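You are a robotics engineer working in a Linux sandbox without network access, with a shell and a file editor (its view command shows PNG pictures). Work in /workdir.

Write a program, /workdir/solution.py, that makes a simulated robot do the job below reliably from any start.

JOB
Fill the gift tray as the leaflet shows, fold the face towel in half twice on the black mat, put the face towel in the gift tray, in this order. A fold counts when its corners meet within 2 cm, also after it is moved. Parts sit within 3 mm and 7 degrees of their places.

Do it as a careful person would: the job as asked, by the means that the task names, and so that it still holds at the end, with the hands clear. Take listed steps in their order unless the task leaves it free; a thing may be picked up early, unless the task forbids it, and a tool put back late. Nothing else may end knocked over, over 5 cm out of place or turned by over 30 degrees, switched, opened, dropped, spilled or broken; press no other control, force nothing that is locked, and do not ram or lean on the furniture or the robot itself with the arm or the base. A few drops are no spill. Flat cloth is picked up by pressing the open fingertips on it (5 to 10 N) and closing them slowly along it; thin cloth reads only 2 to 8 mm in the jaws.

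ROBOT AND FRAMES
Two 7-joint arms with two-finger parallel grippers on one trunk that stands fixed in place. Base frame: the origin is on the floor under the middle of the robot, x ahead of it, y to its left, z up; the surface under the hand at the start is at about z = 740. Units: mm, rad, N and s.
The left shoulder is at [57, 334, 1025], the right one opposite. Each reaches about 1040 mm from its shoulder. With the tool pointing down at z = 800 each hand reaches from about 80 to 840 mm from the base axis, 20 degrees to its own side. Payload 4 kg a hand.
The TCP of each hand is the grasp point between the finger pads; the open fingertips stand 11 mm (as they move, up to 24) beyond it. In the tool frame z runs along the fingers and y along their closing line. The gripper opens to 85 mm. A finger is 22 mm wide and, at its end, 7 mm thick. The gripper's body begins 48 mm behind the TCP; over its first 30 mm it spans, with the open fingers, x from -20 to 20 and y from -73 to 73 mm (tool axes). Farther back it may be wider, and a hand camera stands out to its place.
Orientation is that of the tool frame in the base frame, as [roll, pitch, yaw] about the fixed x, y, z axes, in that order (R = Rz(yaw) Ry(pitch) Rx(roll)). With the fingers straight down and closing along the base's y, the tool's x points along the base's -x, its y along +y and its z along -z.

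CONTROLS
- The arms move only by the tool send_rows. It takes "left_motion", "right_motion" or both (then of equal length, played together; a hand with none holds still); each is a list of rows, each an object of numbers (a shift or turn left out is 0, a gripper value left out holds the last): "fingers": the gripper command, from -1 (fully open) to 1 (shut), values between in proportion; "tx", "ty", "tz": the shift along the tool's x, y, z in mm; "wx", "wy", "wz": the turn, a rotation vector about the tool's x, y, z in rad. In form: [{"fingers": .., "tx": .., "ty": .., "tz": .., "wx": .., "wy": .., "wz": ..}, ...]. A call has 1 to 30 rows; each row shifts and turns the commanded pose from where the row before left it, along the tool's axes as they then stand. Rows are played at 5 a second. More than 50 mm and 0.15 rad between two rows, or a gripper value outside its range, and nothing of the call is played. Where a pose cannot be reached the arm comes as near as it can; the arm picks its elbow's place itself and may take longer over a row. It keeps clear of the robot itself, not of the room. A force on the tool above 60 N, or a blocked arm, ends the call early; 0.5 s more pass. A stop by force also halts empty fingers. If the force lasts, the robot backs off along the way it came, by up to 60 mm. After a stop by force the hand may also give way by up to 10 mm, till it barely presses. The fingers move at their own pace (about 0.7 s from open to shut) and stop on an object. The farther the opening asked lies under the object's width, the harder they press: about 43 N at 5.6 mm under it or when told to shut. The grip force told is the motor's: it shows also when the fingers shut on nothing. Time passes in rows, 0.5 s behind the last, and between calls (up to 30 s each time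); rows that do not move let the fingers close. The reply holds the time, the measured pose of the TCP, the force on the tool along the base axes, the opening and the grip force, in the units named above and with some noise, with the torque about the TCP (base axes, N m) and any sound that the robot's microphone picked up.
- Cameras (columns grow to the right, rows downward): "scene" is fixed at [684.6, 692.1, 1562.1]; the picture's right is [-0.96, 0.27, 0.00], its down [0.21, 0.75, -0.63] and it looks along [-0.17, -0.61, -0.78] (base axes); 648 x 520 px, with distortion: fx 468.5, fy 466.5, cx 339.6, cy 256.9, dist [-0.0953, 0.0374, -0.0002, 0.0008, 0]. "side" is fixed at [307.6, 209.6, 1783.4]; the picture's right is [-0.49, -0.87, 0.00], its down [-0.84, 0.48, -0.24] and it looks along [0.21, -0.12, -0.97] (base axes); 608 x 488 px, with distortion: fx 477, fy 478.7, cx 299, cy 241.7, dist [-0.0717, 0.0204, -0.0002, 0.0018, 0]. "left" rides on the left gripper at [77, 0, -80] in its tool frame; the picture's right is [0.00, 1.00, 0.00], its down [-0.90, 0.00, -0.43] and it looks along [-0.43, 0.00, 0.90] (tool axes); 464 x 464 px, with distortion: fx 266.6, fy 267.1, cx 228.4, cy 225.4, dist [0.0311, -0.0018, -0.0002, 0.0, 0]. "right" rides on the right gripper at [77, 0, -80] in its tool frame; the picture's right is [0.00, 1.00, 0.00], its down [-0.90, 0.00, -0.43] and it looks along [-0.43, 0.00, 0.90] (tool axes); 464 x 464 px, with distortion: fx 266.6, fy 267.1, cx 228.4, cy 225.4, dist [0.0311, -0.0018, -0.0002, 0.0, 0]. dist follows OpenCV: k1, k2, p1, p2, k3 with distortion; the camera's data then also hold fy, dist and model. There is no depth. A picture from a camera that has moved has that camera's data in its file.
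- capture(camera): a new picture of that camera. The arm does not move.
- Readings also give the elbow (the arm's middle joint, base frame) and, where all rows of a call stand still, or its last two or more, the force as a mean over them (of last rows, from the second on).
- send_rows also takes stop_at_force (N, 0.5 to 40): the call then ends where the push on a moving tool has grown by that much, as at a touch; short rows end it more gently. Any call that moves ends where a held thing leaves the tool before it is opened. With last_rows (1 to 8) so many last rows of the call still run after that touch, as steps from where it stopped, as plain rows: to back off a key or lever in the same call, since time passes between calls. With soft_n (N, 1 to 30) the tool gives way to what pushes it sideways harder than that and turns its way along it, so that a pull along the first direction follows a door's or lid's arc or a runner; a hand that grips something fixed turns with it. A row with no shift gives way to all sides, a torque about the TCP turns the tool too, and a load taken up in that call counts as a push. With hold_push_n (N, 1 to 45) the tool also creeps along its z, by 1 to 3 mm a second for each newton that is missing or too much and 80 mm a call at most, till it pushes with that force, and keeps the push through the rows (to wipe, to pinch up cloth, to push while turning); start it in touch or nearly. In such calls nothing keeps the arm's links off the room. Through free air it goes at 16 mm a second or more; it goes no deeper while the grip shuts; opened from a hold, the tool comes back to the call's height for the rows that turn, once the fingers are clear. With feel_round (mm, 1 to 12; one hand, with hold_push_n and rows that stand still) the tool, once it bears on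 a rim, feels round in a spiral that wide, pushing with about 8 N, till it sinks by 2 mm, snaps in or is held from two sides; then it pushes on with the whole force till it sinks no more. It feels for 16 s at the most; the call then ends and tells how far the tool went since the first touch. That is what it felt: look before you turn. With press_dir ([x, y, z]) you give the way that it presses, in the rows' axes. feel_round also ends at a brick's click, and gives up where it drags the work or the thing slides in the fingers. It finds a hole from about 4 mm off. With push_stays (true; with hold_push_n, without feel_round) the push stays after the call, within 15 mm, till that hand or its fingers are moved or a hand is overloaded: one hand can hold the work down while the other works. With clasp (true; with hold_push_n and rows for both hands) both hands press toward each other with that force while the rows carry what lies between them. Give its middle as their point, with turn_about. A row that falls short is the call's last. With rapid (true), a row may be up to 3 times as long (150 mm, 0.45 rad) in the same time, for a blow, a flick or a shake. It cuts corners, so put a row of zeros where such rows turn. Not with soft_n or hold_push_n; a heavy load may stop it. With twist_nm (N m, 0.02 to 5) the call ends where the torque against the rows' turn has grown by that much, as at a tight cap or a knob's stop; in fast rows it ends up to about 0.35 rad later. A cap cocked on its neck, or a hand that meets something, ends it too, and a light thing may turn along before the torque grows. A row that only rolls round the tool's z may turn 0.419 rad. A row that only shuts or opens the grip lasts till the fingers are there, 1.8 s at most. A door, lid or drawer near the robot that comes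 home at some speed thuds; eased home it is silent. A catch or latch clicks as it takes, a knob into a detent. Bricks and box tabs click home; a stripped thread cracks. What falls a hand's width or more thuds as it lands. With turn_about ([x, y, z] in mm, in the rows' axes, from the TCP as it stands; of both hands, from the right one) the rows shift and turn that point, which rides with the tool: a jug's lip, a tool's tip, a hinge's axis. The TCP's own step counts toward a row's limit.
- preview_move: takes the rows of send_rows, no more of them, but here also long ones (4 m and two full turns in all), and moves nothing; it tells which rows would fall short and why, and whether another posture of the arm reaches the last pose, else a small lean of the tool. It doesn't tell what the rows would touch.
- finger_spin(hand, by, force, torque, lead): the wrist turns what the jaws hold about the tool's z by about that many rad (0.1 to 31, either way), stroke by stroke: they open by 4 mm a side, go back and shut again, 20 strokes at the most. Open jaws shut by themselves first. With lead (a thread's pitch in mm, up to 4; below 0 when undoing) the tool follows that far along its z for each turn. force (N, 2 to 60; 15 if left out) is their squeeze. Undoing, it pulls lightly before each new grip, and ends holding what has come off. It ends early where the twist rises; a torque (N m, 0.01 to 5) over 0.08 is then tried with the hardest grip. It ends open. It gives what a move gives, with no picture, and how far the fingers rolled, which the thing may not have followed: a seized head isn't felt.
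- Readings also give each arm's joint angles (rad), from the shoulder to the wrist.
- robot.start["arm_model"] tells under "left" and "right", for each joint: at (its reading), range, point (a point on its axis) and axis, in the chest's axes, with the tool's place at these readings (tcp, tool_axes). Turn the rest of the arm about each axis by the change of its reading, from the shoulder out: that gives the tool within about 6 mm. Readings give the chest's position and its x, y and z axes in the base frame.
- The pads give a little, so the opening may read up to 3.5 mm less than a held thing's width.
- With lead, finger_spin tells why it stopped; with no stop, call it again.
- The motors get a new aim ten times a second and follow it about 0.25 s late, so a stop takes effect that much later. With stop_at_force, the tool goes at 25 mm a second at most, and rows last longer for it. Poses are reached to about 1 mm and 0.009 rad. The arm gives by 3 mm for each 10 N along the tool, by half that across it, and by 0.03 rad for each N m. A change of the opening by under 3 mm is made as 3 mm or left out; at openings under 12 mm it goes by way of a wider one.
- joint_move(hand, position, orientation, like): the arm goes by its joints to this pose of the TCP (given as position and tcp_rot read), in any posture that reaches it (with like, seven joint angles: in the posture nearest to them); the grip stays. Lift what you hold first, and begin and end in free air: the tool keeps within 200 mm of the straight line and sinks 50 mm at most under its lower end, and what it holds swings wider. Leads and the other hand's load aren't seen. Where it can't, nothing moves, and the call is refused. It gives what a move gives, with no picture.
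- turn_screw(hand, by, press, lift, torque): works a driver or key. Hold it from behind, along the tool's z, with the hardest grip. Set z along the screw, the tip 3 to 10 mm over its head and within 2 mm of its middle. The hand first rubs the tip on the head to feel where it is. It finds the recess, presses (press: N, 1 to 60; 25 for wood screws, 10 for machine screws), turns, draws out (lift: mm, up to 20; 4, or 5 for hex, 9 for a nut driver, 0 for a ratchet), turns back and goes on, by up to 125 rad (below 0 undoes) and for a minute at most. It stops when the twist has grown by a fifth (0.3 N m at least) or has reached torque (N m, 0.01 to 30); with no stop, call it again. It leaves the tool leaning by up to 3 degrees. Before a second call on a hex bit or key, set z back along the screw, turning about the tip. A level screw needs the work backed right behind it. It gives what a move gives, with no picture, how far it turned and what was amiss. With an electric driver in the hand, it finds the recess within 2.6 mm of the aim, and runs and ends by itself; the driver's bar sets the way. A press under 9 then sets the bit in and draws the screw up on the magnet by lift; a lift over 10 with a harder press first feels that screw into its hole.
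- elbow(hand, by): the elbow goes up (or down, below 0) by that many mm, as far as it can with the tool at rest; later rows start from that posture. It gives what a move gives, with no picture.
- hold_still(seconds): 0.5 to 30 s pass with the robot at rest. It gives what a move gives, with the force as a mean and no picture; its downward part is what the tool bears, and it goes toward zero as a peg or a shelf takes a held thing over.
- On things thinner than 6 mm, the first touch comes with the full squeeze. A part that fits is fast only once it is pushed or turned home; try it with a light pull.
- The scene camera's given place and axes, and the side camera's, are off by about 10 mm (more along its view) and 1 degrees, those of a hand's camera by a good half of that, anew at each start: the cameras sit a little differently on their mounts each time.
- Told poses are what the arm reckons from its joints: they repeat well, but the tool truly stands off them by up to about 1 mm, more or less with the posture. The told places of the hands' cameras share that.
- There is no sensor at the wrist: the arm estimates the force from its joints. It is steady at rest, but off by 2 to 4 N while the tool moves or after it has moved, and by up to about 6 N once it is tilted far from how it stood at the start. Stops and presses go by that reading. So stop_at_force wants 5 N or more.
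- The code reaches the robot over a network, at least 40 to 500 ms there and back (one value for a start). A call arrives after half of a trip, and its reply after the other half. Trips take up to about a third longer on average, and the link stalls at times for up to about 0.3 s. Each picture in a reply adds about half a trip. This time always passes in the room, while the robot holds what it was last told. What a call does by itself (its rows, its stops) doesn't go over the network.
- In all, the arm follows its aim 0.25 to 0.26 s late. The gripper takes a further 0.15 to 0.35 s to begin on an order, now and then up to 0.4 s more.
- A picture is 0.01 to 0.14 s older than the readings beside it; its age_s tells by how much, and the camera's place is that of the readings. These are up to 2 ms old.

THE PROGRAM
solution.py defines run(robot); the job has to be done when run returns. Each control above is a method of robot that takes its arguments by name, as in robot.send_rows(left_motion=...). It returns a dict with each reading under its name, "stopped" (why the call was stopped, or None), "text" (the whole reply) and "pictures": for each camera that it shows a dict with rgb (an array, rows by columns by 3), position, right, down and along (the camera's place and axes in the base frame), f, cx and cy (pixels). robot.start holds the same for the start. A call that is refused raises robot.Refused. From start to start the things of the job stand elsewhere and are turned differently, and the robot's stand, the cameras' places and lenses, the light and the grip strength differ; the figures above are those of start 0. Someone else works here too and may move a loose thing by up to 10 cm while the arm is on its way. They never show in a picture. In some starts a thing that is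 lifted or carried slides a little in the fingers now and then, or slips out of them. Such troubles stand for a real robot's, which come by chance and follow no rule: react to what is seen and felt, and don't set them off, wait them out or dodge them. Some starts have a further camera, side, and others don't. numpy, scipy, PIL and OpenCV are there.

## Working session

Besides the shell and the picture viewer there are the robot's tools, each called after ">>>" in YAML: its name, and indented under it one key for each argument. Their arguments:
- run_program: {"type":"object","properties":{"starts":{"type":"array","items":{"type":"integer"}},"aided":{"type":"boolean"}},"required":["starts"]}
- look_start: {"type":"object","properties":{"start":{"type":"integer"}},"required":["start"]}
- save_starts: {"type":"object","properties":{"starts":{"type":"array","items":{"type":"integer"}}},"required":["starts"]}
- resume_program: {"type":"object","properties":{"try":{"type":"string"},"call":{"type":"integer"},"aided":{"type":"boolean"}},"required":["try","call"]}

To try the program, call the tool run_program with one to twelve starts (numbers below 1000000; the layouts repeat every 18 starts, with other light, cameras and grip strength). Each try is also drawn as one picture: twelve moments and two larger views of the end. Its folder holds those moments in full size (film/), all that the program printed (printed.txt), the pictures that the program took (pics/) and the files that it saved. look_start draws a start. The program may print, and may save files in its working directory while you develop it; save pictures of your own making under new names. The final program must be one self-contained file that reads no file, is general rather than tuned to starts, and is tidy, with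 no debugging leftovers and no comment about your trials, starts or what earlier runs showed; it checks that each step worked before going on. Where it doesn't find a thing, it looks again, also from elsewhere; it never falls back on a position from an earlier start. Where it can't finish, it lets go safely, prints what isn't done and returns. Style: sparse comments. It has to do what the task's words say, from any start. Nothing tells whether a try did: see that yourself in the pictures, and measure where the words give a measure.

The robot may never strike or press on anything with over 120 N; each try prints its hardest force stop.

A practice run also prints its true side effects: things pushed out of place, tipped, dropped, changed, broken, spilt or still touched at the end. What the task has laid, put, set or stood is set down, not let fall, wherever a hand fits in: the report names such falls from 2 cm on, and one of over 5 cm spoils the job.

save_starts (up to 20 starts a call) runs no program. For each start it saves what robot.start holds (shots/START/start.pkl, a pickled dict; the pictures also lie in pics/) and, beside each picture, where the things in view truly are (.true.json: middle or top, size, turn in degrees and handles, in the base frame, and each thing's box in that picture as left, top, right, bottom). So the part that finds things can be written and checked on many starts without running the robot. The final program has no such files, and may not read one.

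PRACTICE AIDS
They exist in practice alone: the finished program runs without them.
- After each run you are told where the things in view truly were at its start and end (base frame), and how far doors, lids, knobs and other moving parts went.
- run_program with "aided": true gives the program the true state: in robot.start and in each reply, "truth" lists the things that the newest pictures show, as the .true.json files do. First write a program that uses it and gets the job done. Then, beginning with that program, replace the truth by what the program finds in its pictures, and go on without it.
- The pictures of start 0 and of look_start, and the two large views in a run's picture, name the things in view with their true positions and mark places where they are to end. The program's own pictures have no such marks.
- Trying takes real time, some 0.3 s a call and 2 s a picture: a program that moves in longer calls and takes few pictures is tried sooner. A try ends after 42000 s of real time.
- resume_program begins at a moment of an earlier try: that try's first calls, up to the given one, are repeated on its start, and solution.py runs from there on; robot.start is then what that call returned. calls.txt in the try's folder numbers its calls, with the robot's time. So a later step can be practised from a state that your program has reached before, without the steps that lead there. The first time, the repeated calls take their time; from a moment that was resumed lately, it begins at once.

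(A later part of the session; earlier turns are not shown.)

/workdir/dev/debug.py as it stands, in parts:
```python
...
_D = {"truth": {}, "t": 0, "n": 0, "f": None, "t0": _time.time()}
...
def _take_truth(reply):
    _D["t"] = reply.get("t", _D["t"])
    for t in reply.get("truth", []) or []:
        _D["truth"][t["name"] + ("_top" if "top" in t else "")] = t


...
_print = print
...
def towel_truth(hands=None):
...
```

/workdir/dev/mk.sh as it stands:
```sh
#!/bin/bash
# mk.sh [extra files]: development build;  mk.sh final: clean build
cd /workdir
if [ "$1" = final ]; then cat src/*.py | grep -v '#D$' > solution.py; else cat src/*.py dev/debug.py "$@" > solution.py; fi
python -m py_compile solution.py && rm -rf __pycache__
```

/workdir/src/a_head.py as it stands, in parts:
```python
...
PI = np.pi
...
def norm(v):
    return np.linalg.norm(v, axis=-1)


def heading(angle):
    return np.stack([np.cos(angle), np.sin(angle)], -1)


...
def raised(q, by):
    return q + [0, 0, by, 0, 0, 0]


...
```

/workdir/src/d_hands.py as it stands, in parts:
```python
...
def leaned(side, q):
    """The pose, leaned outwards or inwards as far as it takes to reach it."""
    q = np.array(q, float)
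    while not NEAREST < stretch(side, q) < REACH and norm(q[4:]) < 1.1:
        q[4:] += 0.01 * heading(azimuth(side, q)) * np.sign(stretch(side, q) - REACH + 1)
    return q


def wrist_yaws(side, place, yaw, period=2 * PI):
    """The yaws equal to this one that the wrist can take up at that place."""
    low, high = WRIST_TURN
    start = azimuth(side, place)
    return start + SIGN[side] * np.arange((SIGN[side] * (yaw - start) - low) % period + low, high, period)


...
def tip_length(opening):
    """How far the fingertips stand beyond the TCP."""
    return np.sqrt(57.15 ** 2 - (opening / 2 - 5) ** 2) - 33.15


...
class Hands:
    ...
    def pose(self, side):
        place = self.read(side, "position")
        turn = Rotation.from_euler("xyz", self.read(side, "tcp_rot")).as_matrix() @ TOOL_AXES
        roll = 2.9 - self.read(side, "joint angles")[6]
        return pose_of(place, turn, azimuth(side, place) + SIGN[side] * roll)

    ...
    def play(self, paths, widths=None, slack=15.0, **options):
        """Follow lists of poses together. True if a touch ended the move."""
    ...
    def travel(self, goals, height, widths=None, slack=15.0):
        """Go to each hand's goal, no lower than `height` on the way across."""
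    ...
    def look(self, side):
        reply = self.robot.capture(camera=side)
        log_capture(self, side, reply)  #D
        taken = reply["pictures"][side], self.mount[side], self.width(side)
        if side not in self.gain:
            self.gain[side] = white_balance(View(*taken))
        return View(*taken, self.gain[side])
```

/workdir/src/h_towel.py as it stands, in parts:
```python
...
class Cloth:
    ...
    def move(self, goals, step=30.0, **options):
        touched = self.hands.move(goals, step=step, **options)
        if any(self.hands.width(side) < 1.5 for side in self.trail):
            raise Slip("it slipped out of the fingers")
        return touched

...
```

View /workdir/view/a.png

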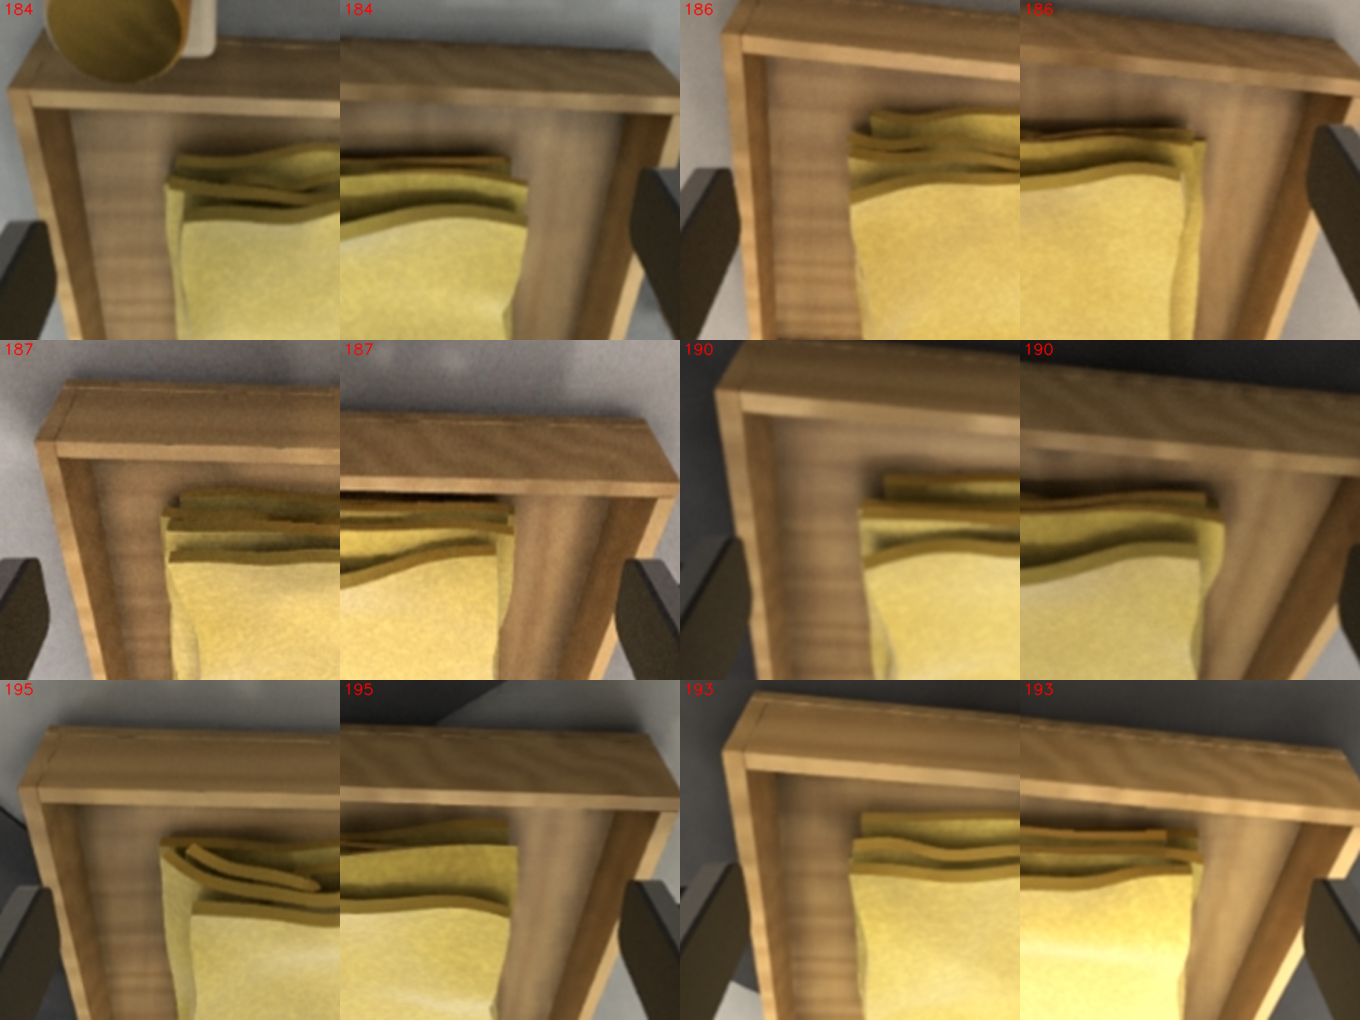

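```bash
cd /workdir && cat > dev/x_pat.py <<'EOF'

def run(robot):
    hands = Hands(robot); _take_truth(robot.start); towel_truth(hands)
    def show(w):
        towel_truth(hands)
        c = np.array(_D["truth"]["face towel"]["own_corners"])
        if "o" not in _D: _D["o"] = np.argsort(c[:, 2])
        c = c[_D["o"]]
        _print(w, c[0].round(), *[(p - c[0]).round().astype(int) for p in c[1:]], "3D", norm(c[:, None] - c).max().round(1), "top", _D["truth"]["face towel"]["top_z"])
        return c
    c = show("start")
    T = _D["truth"]; t = T["gift tray"]; y = np.deg2rad(t["yaw"]) + PI / 2
    if heading(y) @ (np.array(t["centre"][:2]) - T["gift tray_top"]["top"][:2]) < 0: y += PI
    ways = np.array([heading(y), heading(y - PI / 2)])
    def pat(off, force, opening=0, rows=6):
        xy = c[:, :2].mean(0) + np.array(off) @ ways
        q = leaned("right", pose(xy, 765 + tip_length(opening), min(wrist_yaws("right", xy, y + PI / 2, PI), key=lambda a: abs(a - hands.pose("right")[3]))))
        q[:2] -= 24 * q[4:]
        hands.travel({"right": raised(q, 22)}, 880, {"right": opening})
        hands.move({"right": raised(q, -20)}, step=4, stop_at_force=5)
        hands.play({"right": [hands.pose("right")] * rows}, hold_push_n=force)
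        z = hands.pose("right")[2] - tip_length(opening)
        hands.move({"right": raised(q, 22)}, step=6)
        hands.move({"right": raised(q, 130)})
        hands.look("right")
        return show(f"pat {off} {force} z {z:.0f}")
    pat((14, 14), 8)
    pat((14, 14), 25, rows=15)
    pat((40, 16), 20, 10, 10)
    pat((16, 42), 20, 10, 10)
    pat((42, 42), 20, 10, 10)
    pat((6, 6), 20, 0, 10)
EOF
dev/mk.sh dev/x_pat.py; tail -1 runs/044_start151/calls.txt; tail -1 runs/044_start176/calls.txt
```

```text
613 1276.5 s capture
378 730.1 s capture
```

>>> resume_program:
  try: "044_start176"
  call: 378
  aided: true

```text
start 176: the program ran to its end; ended at 794 s after 44 calls; force stops 0; side effects: none; picture: runs/049_start176/film.png
truly, at the start (base frame, mm): gift tray middle [454.0, -187.0, 757.0], turned 143.0 degrees; face cream jar middle [773.0, 271.0, 762.0], turned -3.0 degrees; serum bottle middle [651.0, 351.0, 784.0], turned 66.0 degrees; wrapped soap middle [514.0, 362.0, 765.0], turned -25.0 degrees; lip balm middle [437.0, 340.0, 773.0], turned 6.0 degrees; roll-on perfume middle [282.0, 352.0, 780.0], turned -56.0 degrees; face towel middle [431.0, 173.0, 763.0], its own corners [[375.0, 150.0, 745.0], [455.0, 72.0, 747.0], [509.0, 297.0, 746.0], [366.0, 129.0, 769.0]], 30% lying open; black mat top [425.0, 80.0, 742.0], turned 90.0 degrees; gift tray top [474.0, -161.0, 747.0], turned -37.0 degrees; rack post middle [505.0, 505.0, 818.0], turned 90.0 degrees; saddle hook middle [356.0, 485.0, 771.0], turned -90.0 degrees; rack post middle [505.0, 575.0, 818.0], turned 90.0 degrees; saddle hook middle [356.0, 530.0, 771.0], turned -90.0 degrees; gift tray leaflet middle [754.0, -19.0, 873.0], turned -86.0 degrees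; blue nail polish middle [422.0, -455.0, 774.0], turned -90.0 degrees; beige foundation bottle middle [488.0, -455.0, 776.0], turned -90.0 degrees
truly, at the end (base frame, mm): gift tray middle [456.0, -185.0, 757.0], turned 143.0 degrees; face cream jar middle [438.0, -320.0, 774.0], turned -115.0 degrees; serum bottle middle [325.0, -235.0, 797.0], turned 44.0 degrees; wrapped soap middle [379.0, -275.0, 778.0], turned -37.0 degrees; lip balm middle [403.0, -293.0, 786.0], turned -16.0 degrees; roll-on perfume middle [353.0, -256.0, 793.0], turned -79.0 degrees; face towel middle [478.0, -164.0, 758.0], its own corners [[573.0, -129.0, 767.0], [580.0, -120.0, 757.0], [570.0, -128.0, 755.0], [566.0, -120.0, 750.0]], 27% lying open; black mat top [425.0, 80.0, 742.0], turned 90.0 degrees; gift tray top [476.0, -159.0, 747.0], turned -37.0 degrees; gift tray leaflet middle [754.0, -19.0, 873.0], turned -86.0 degrees; saddle hook middle [356.0, 530.0, 771.0], turned -90.0 degrees; saddle hook middle [356.0, 575.0, 771.0], turned -90.0 degrees; saddle hook middle [356.0, 485.0, 771.0], turned -90.0 degrees; rack post middle [505.0, 575.0, 818.0], turned 90.0 degrees; rack post middle [505.0, 505.0, 818.0], turned 90.0 degrees; hook holder middle [378.0, 530.0, 760.0], turned -90.0 degrees
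start [ 562. -122.  750.] [  4 -10   4] [13 -2  5] [  4 -12  21] 3D 24.5 top 786.0
pat (14, 14) 8 z 759 [ 563. -122.  750.] [ 3 -9  5] [13 -1  7] [  4 -10  18] 3D 21.0 top 785.0
pat (14, 14) 25 z 756 [ 564. -121.  750.] [ 3 -9  5] [13  0  7] [  4 -10  18] 3D 21.0 top 784.0
pat (40, 16) 20 z 758 [ 564. -120.  750.] [ 3 -9  5] [13  0  7] [  5 -10  18] 3D 21.2 top 785.0
pat (16, 42) 20 z 758 [ 565. -121.  750.] [ 3 -8  5] [13  1  7] [ 5 -9 18] 3D 20.7 top 784.0
pat (42, 42) 20 z 758 [ 566. -120.  750.] [ 3 -9  5] [13  0  7] [  5 -10  17] 3D 20.3 top 785.0
pat (6, 6) 20 z 757 [ 566. -120.  750.] [ 4 -8  5] [14  0  7] [ 7 -9 17] 3D 20.5 top 784.0
```

>>> resume_program:
  try: "044_start151"
  call: 613
  aided: true

```text
start 151: the program crashed; ended at 1299 s after 13 calls; force stops 0; side effects: gt towel is still touched; picture: runs/050_start151/film.png
truly, at the start (base frame, mm): gift tray middle [547.0, -275.0, 757.0], turned 43.0 degrees; face cream jar middle [342.0, 90.0, 763.0], turned 162.0 degrees; serum bottle middle [602.0, 237.0, 784.0], turned -104.0 degrees; wrapped soap middle [454.0, 261.0, 765.0], turned 54.0 degrees; lip balm middle [346.0, 259.0, 773.0], turned 58.0 degrees; roll-on perfume middle [540.0, 213.0, 780.0], turned 48.0 degrees; face towel middle [586.0, 8.0, 762.0], its own corners [[522.0, -30.0, 745.0], [625.0, -82.0, 748.0], [653.0, 141.0, 747.0], [523.0, -19.0, 795.0]], 30% lying open; black mat top [525.0, -20.0, 742.0], turned 90.0 degrees; gift tray top [569.0, -299.0, 746.0], turned -137.0 degrees; yellow nail polish middle [456.0, -555.0, 774.0], turned -90.0 degrees; blue nail polish middle [522.0, -555.0, 774.0], turned -90.0 degrees; lipstick cap middle [390.0, -555.0, 760.0], turned 90.0 degrees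; saddle hook middle [456.0, 385.0, 771.0], turned -90.0 degrees; beige foundation bottle middle [588.0, -555.0, 776.0], turned -90.0 degrees; saddle hook middle [456.0, 430.0, 771.0], turned -90.0 degrees; cream foundation bottle middle [654.0, -555.0, 776.0], turned -90.0 degrees
truly, at the end (base frame, mm): gift tray middle [549.0, -278.0, 757.0], turned 43.0 degrees; face cream jar middle [420.0, -237.0, 776.0], turned 39.0 degrees; serum bottle middle [524.0, -141.0, 798.0], turned 147.0 degrees; wrapped soap middle [475.0, -186.0, 779.0], turned 43.0 degrees; lip balm middle [452.0, -207.0, 787.0], turned -50.0 degrees; roll-on perfume middle [498.0, -165.0, 794.0], turned -60.0 degrees; face towel middle [575.0, -305.0, 759.0], its own corners [[596.0, -408.0, 761.0], [585.0, -403.0, 769.0], [592.0, -408.0, 750.0], [594.0, -405.0, 755.0]], 27% lying open; black mat top [525.0, -20.0, 742.0], turned 90.0 degrees; gift tray top [571.0, -302.0, 747.0], turned -137.0 degrees; beige foundation bottle middle [588.0, -555.0, 776.0], turned -90.0 degrees; cream foundation bottle middle [654.0, -555.0, 776.0], turned -90.0 degrees; blue nail polish middle [522.0, -555.0, 774.0], turned -90.0 degrees; yellow nail polish middle [456.0, -555.0, 774.0], turned -90.0 degrees; lipstick cap middle [390.0, -555.0, 760.0], turned 90.0 degrees; saddle hook middle [456.0, 475.0, 771.0], turned -90.0 degrees; saddle hook middle [456.0, 430.0, 771.0], turned -90.0 degrees
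start [ 587. -402.  753.] [3 1 5] [ 6 -2 10] [ 0  4 28] 3D 28.3 top 782.0
pat (14, 14) 8 z 758 [ 593. -407.  750.] [1 3 5] [ 3  1 11] [-7  6 21] 3D 22.9 top 782.0
Traceback (most recent call last):
  File "solution.py", line 2491, in run
    pat((14, 14), 25, rows=15)
    ~~~^^^^^^^^^^^^^^^^^^^^^^^
  File "solution.py", line 2486, in pat
    hands.move({"right": raised(q, 22)}, step=6)
    ~~~~~~~~~~^^^^^^^^^^^^^^^^^^^^^^^^^^^^^^^^^^
  File "solution.py", line 824, in move
    return self.play(self.paths(goals, step), widths, **options)
           ~~~~~~~~~^^^^^^^^^^^^^^^^^^^^^^^^^^^^^^^^^^^^^^^^^^^^
  File "solution.py", line 799, in play
    raise Trouble(f"the {side} hand fell short of its aim")
<run_path>.Trouble: the right hand fell short of its aim
```

>>> resume_program:
  try: "048_start190"
  call: 333
  aided: true

```text
start 190: the program ran to its end; ended at 718 s after 44 calls; force stops 0; side effects: none; picture: runs/051_start190/film.png
truly, at the start (base frame, mm): gift tray middle [527.0, -235.0, 756.0], turned -165.0 degrees; face cream jar middle [409.0, 390.0, 762.0], turned -123.0 degrees; serum bottle middle [615.0, 351.0, 784.0], turned 48.0 degrees; wrapped soap middle [355.0, 311.0, 765.0], turned 82.0 degrees; lip balm middle [496.0, 352.0, 773.0], turned 157.0 degrees; roll-on perfume middle [707.0, 287.0, 780.0], turned -125.0 degrees; face towel middle [519.0, 146.0, 762.0], its own corners [[440.0, 136.0, 745.0], [519.0, 42.0, 749.0], [629.0, 239.0, 746.0], [433.0, 265.0, 745.0]], 35% lying open; black mat top [525.0, 80.0, 742.0], turned 90.0 degrees; gift tray top [519.0, -204.0, 747.0], turned 15.0 degrees; rack post middle [605.0, 505.0, 818.0], turned 90.0 degrees; saddle hook middle [456.0, 485.0, 771.0],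 turned -90.0 degrees; saddle hook middle [456.0, 530.0, 771.0], turned -90.0 degrees; hook holder middle [477.0, 530.0, 760.0], turned -90.0 degrees; rack post middle [605.0, 575.0, 818.0], turned 90.0 degrees; saddle hook middle [456.0, 575.0, 771.0], turned -90.0 degrees; blue nail polish middle [522.0, -455.0, 774.0], turned -90.0 degrees
truly, at the end (base frame, mm): gift tray middle [528.0, -233.0, 756.0], turned -165.0 degrees; face cream jar middle [624.0, -330.0, 774.0], turned 102.0 degrees; serum bottle middle [487.0, -367.0, 796.0], turned -87.0 degrees; wrapped soap middle [551.0, -349.0, 777.0], turned 16.0 degrees; lip balm middle [581.0, -342.0, 786.0], turned 22.0 degrees; roll-on perfume middle [521.0, -358.0, 792.0], turned 99.0 degrees; face towel middle [523.0, -202.0, 759.0], its own corners [[549.0, -105.0, 751.0], [540.0, -100.0, 755.0], [546.0, -98.0, 762.0], [542.0, -102.0, 772.0]], 26% lying open; black mat top [525.0, 80.0, 742.0], turned 90.0 degrees; gift tray top [520.0, -202.0, 747.0], turned 15.0 degrees; saddle hook middle [456.0, 485.0, 771.0], turned -90.0 degrees; saddle hook middle [456.0, 530.0, 771.0], turned -90.0 degrees; saddle hook middle [456.0, 575.0, 771.0], turned -90.0 degrees; rack post middle [605.0, 505.0, 818.0], turned 90.0 degrees; hook holder middle [477.0, 530.0, 760.0], turned -90.0 degrees; rack post middle [605.0, 575.0, 818.0], turned 90.0 degrees; blue nail polish middle [522.0, -455.0, 774.0], turned -90.0 degrees
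start [ 551. -107.  751.] [-8  4  5] [-4  5 13] [-11   1  24] 3D 26.4 top 787.0
pat (14, 14) 8 z 759 [ 550. -106.  751.] [-8  4  4] [-3  6 11] [-10   1  23] 3D 25.1 top 787.0
pat (14, 14) 25 z 756 [ 549. -106.  751.] [-8  5  4] [-3  6 11] [-9  3 22] 3D 24.0 top 787.0
pat (40, 16) 20 z 758 [ 549. -105.  751.] [-8  4  4] [-3  6 12] [-8  2 22] 3D 23.5 top 786.0
pat (16, 42) 20 z 758 [ 549. -105.  751.] [-8  4  4] [-3  6 12] [-8  2 22] 3D 23.5 top 787.0
pat (42, 42) 20 z 758 [ 549. -105.  751.] [-8  5  4] [-4  6 12] [-8  2 22] 3D 23.5 top 787.0
pat (6, 6) 20 z 756 [ 549. -105.  751.] [-9  5  4] [-3  7 11] [-7  3 21] 3D 22.3 top 786.0
```

```bash
cd /workdir && dev/mk.sh final && cmp solution.py keep/final_048.py && echo same
```

```text
same
```

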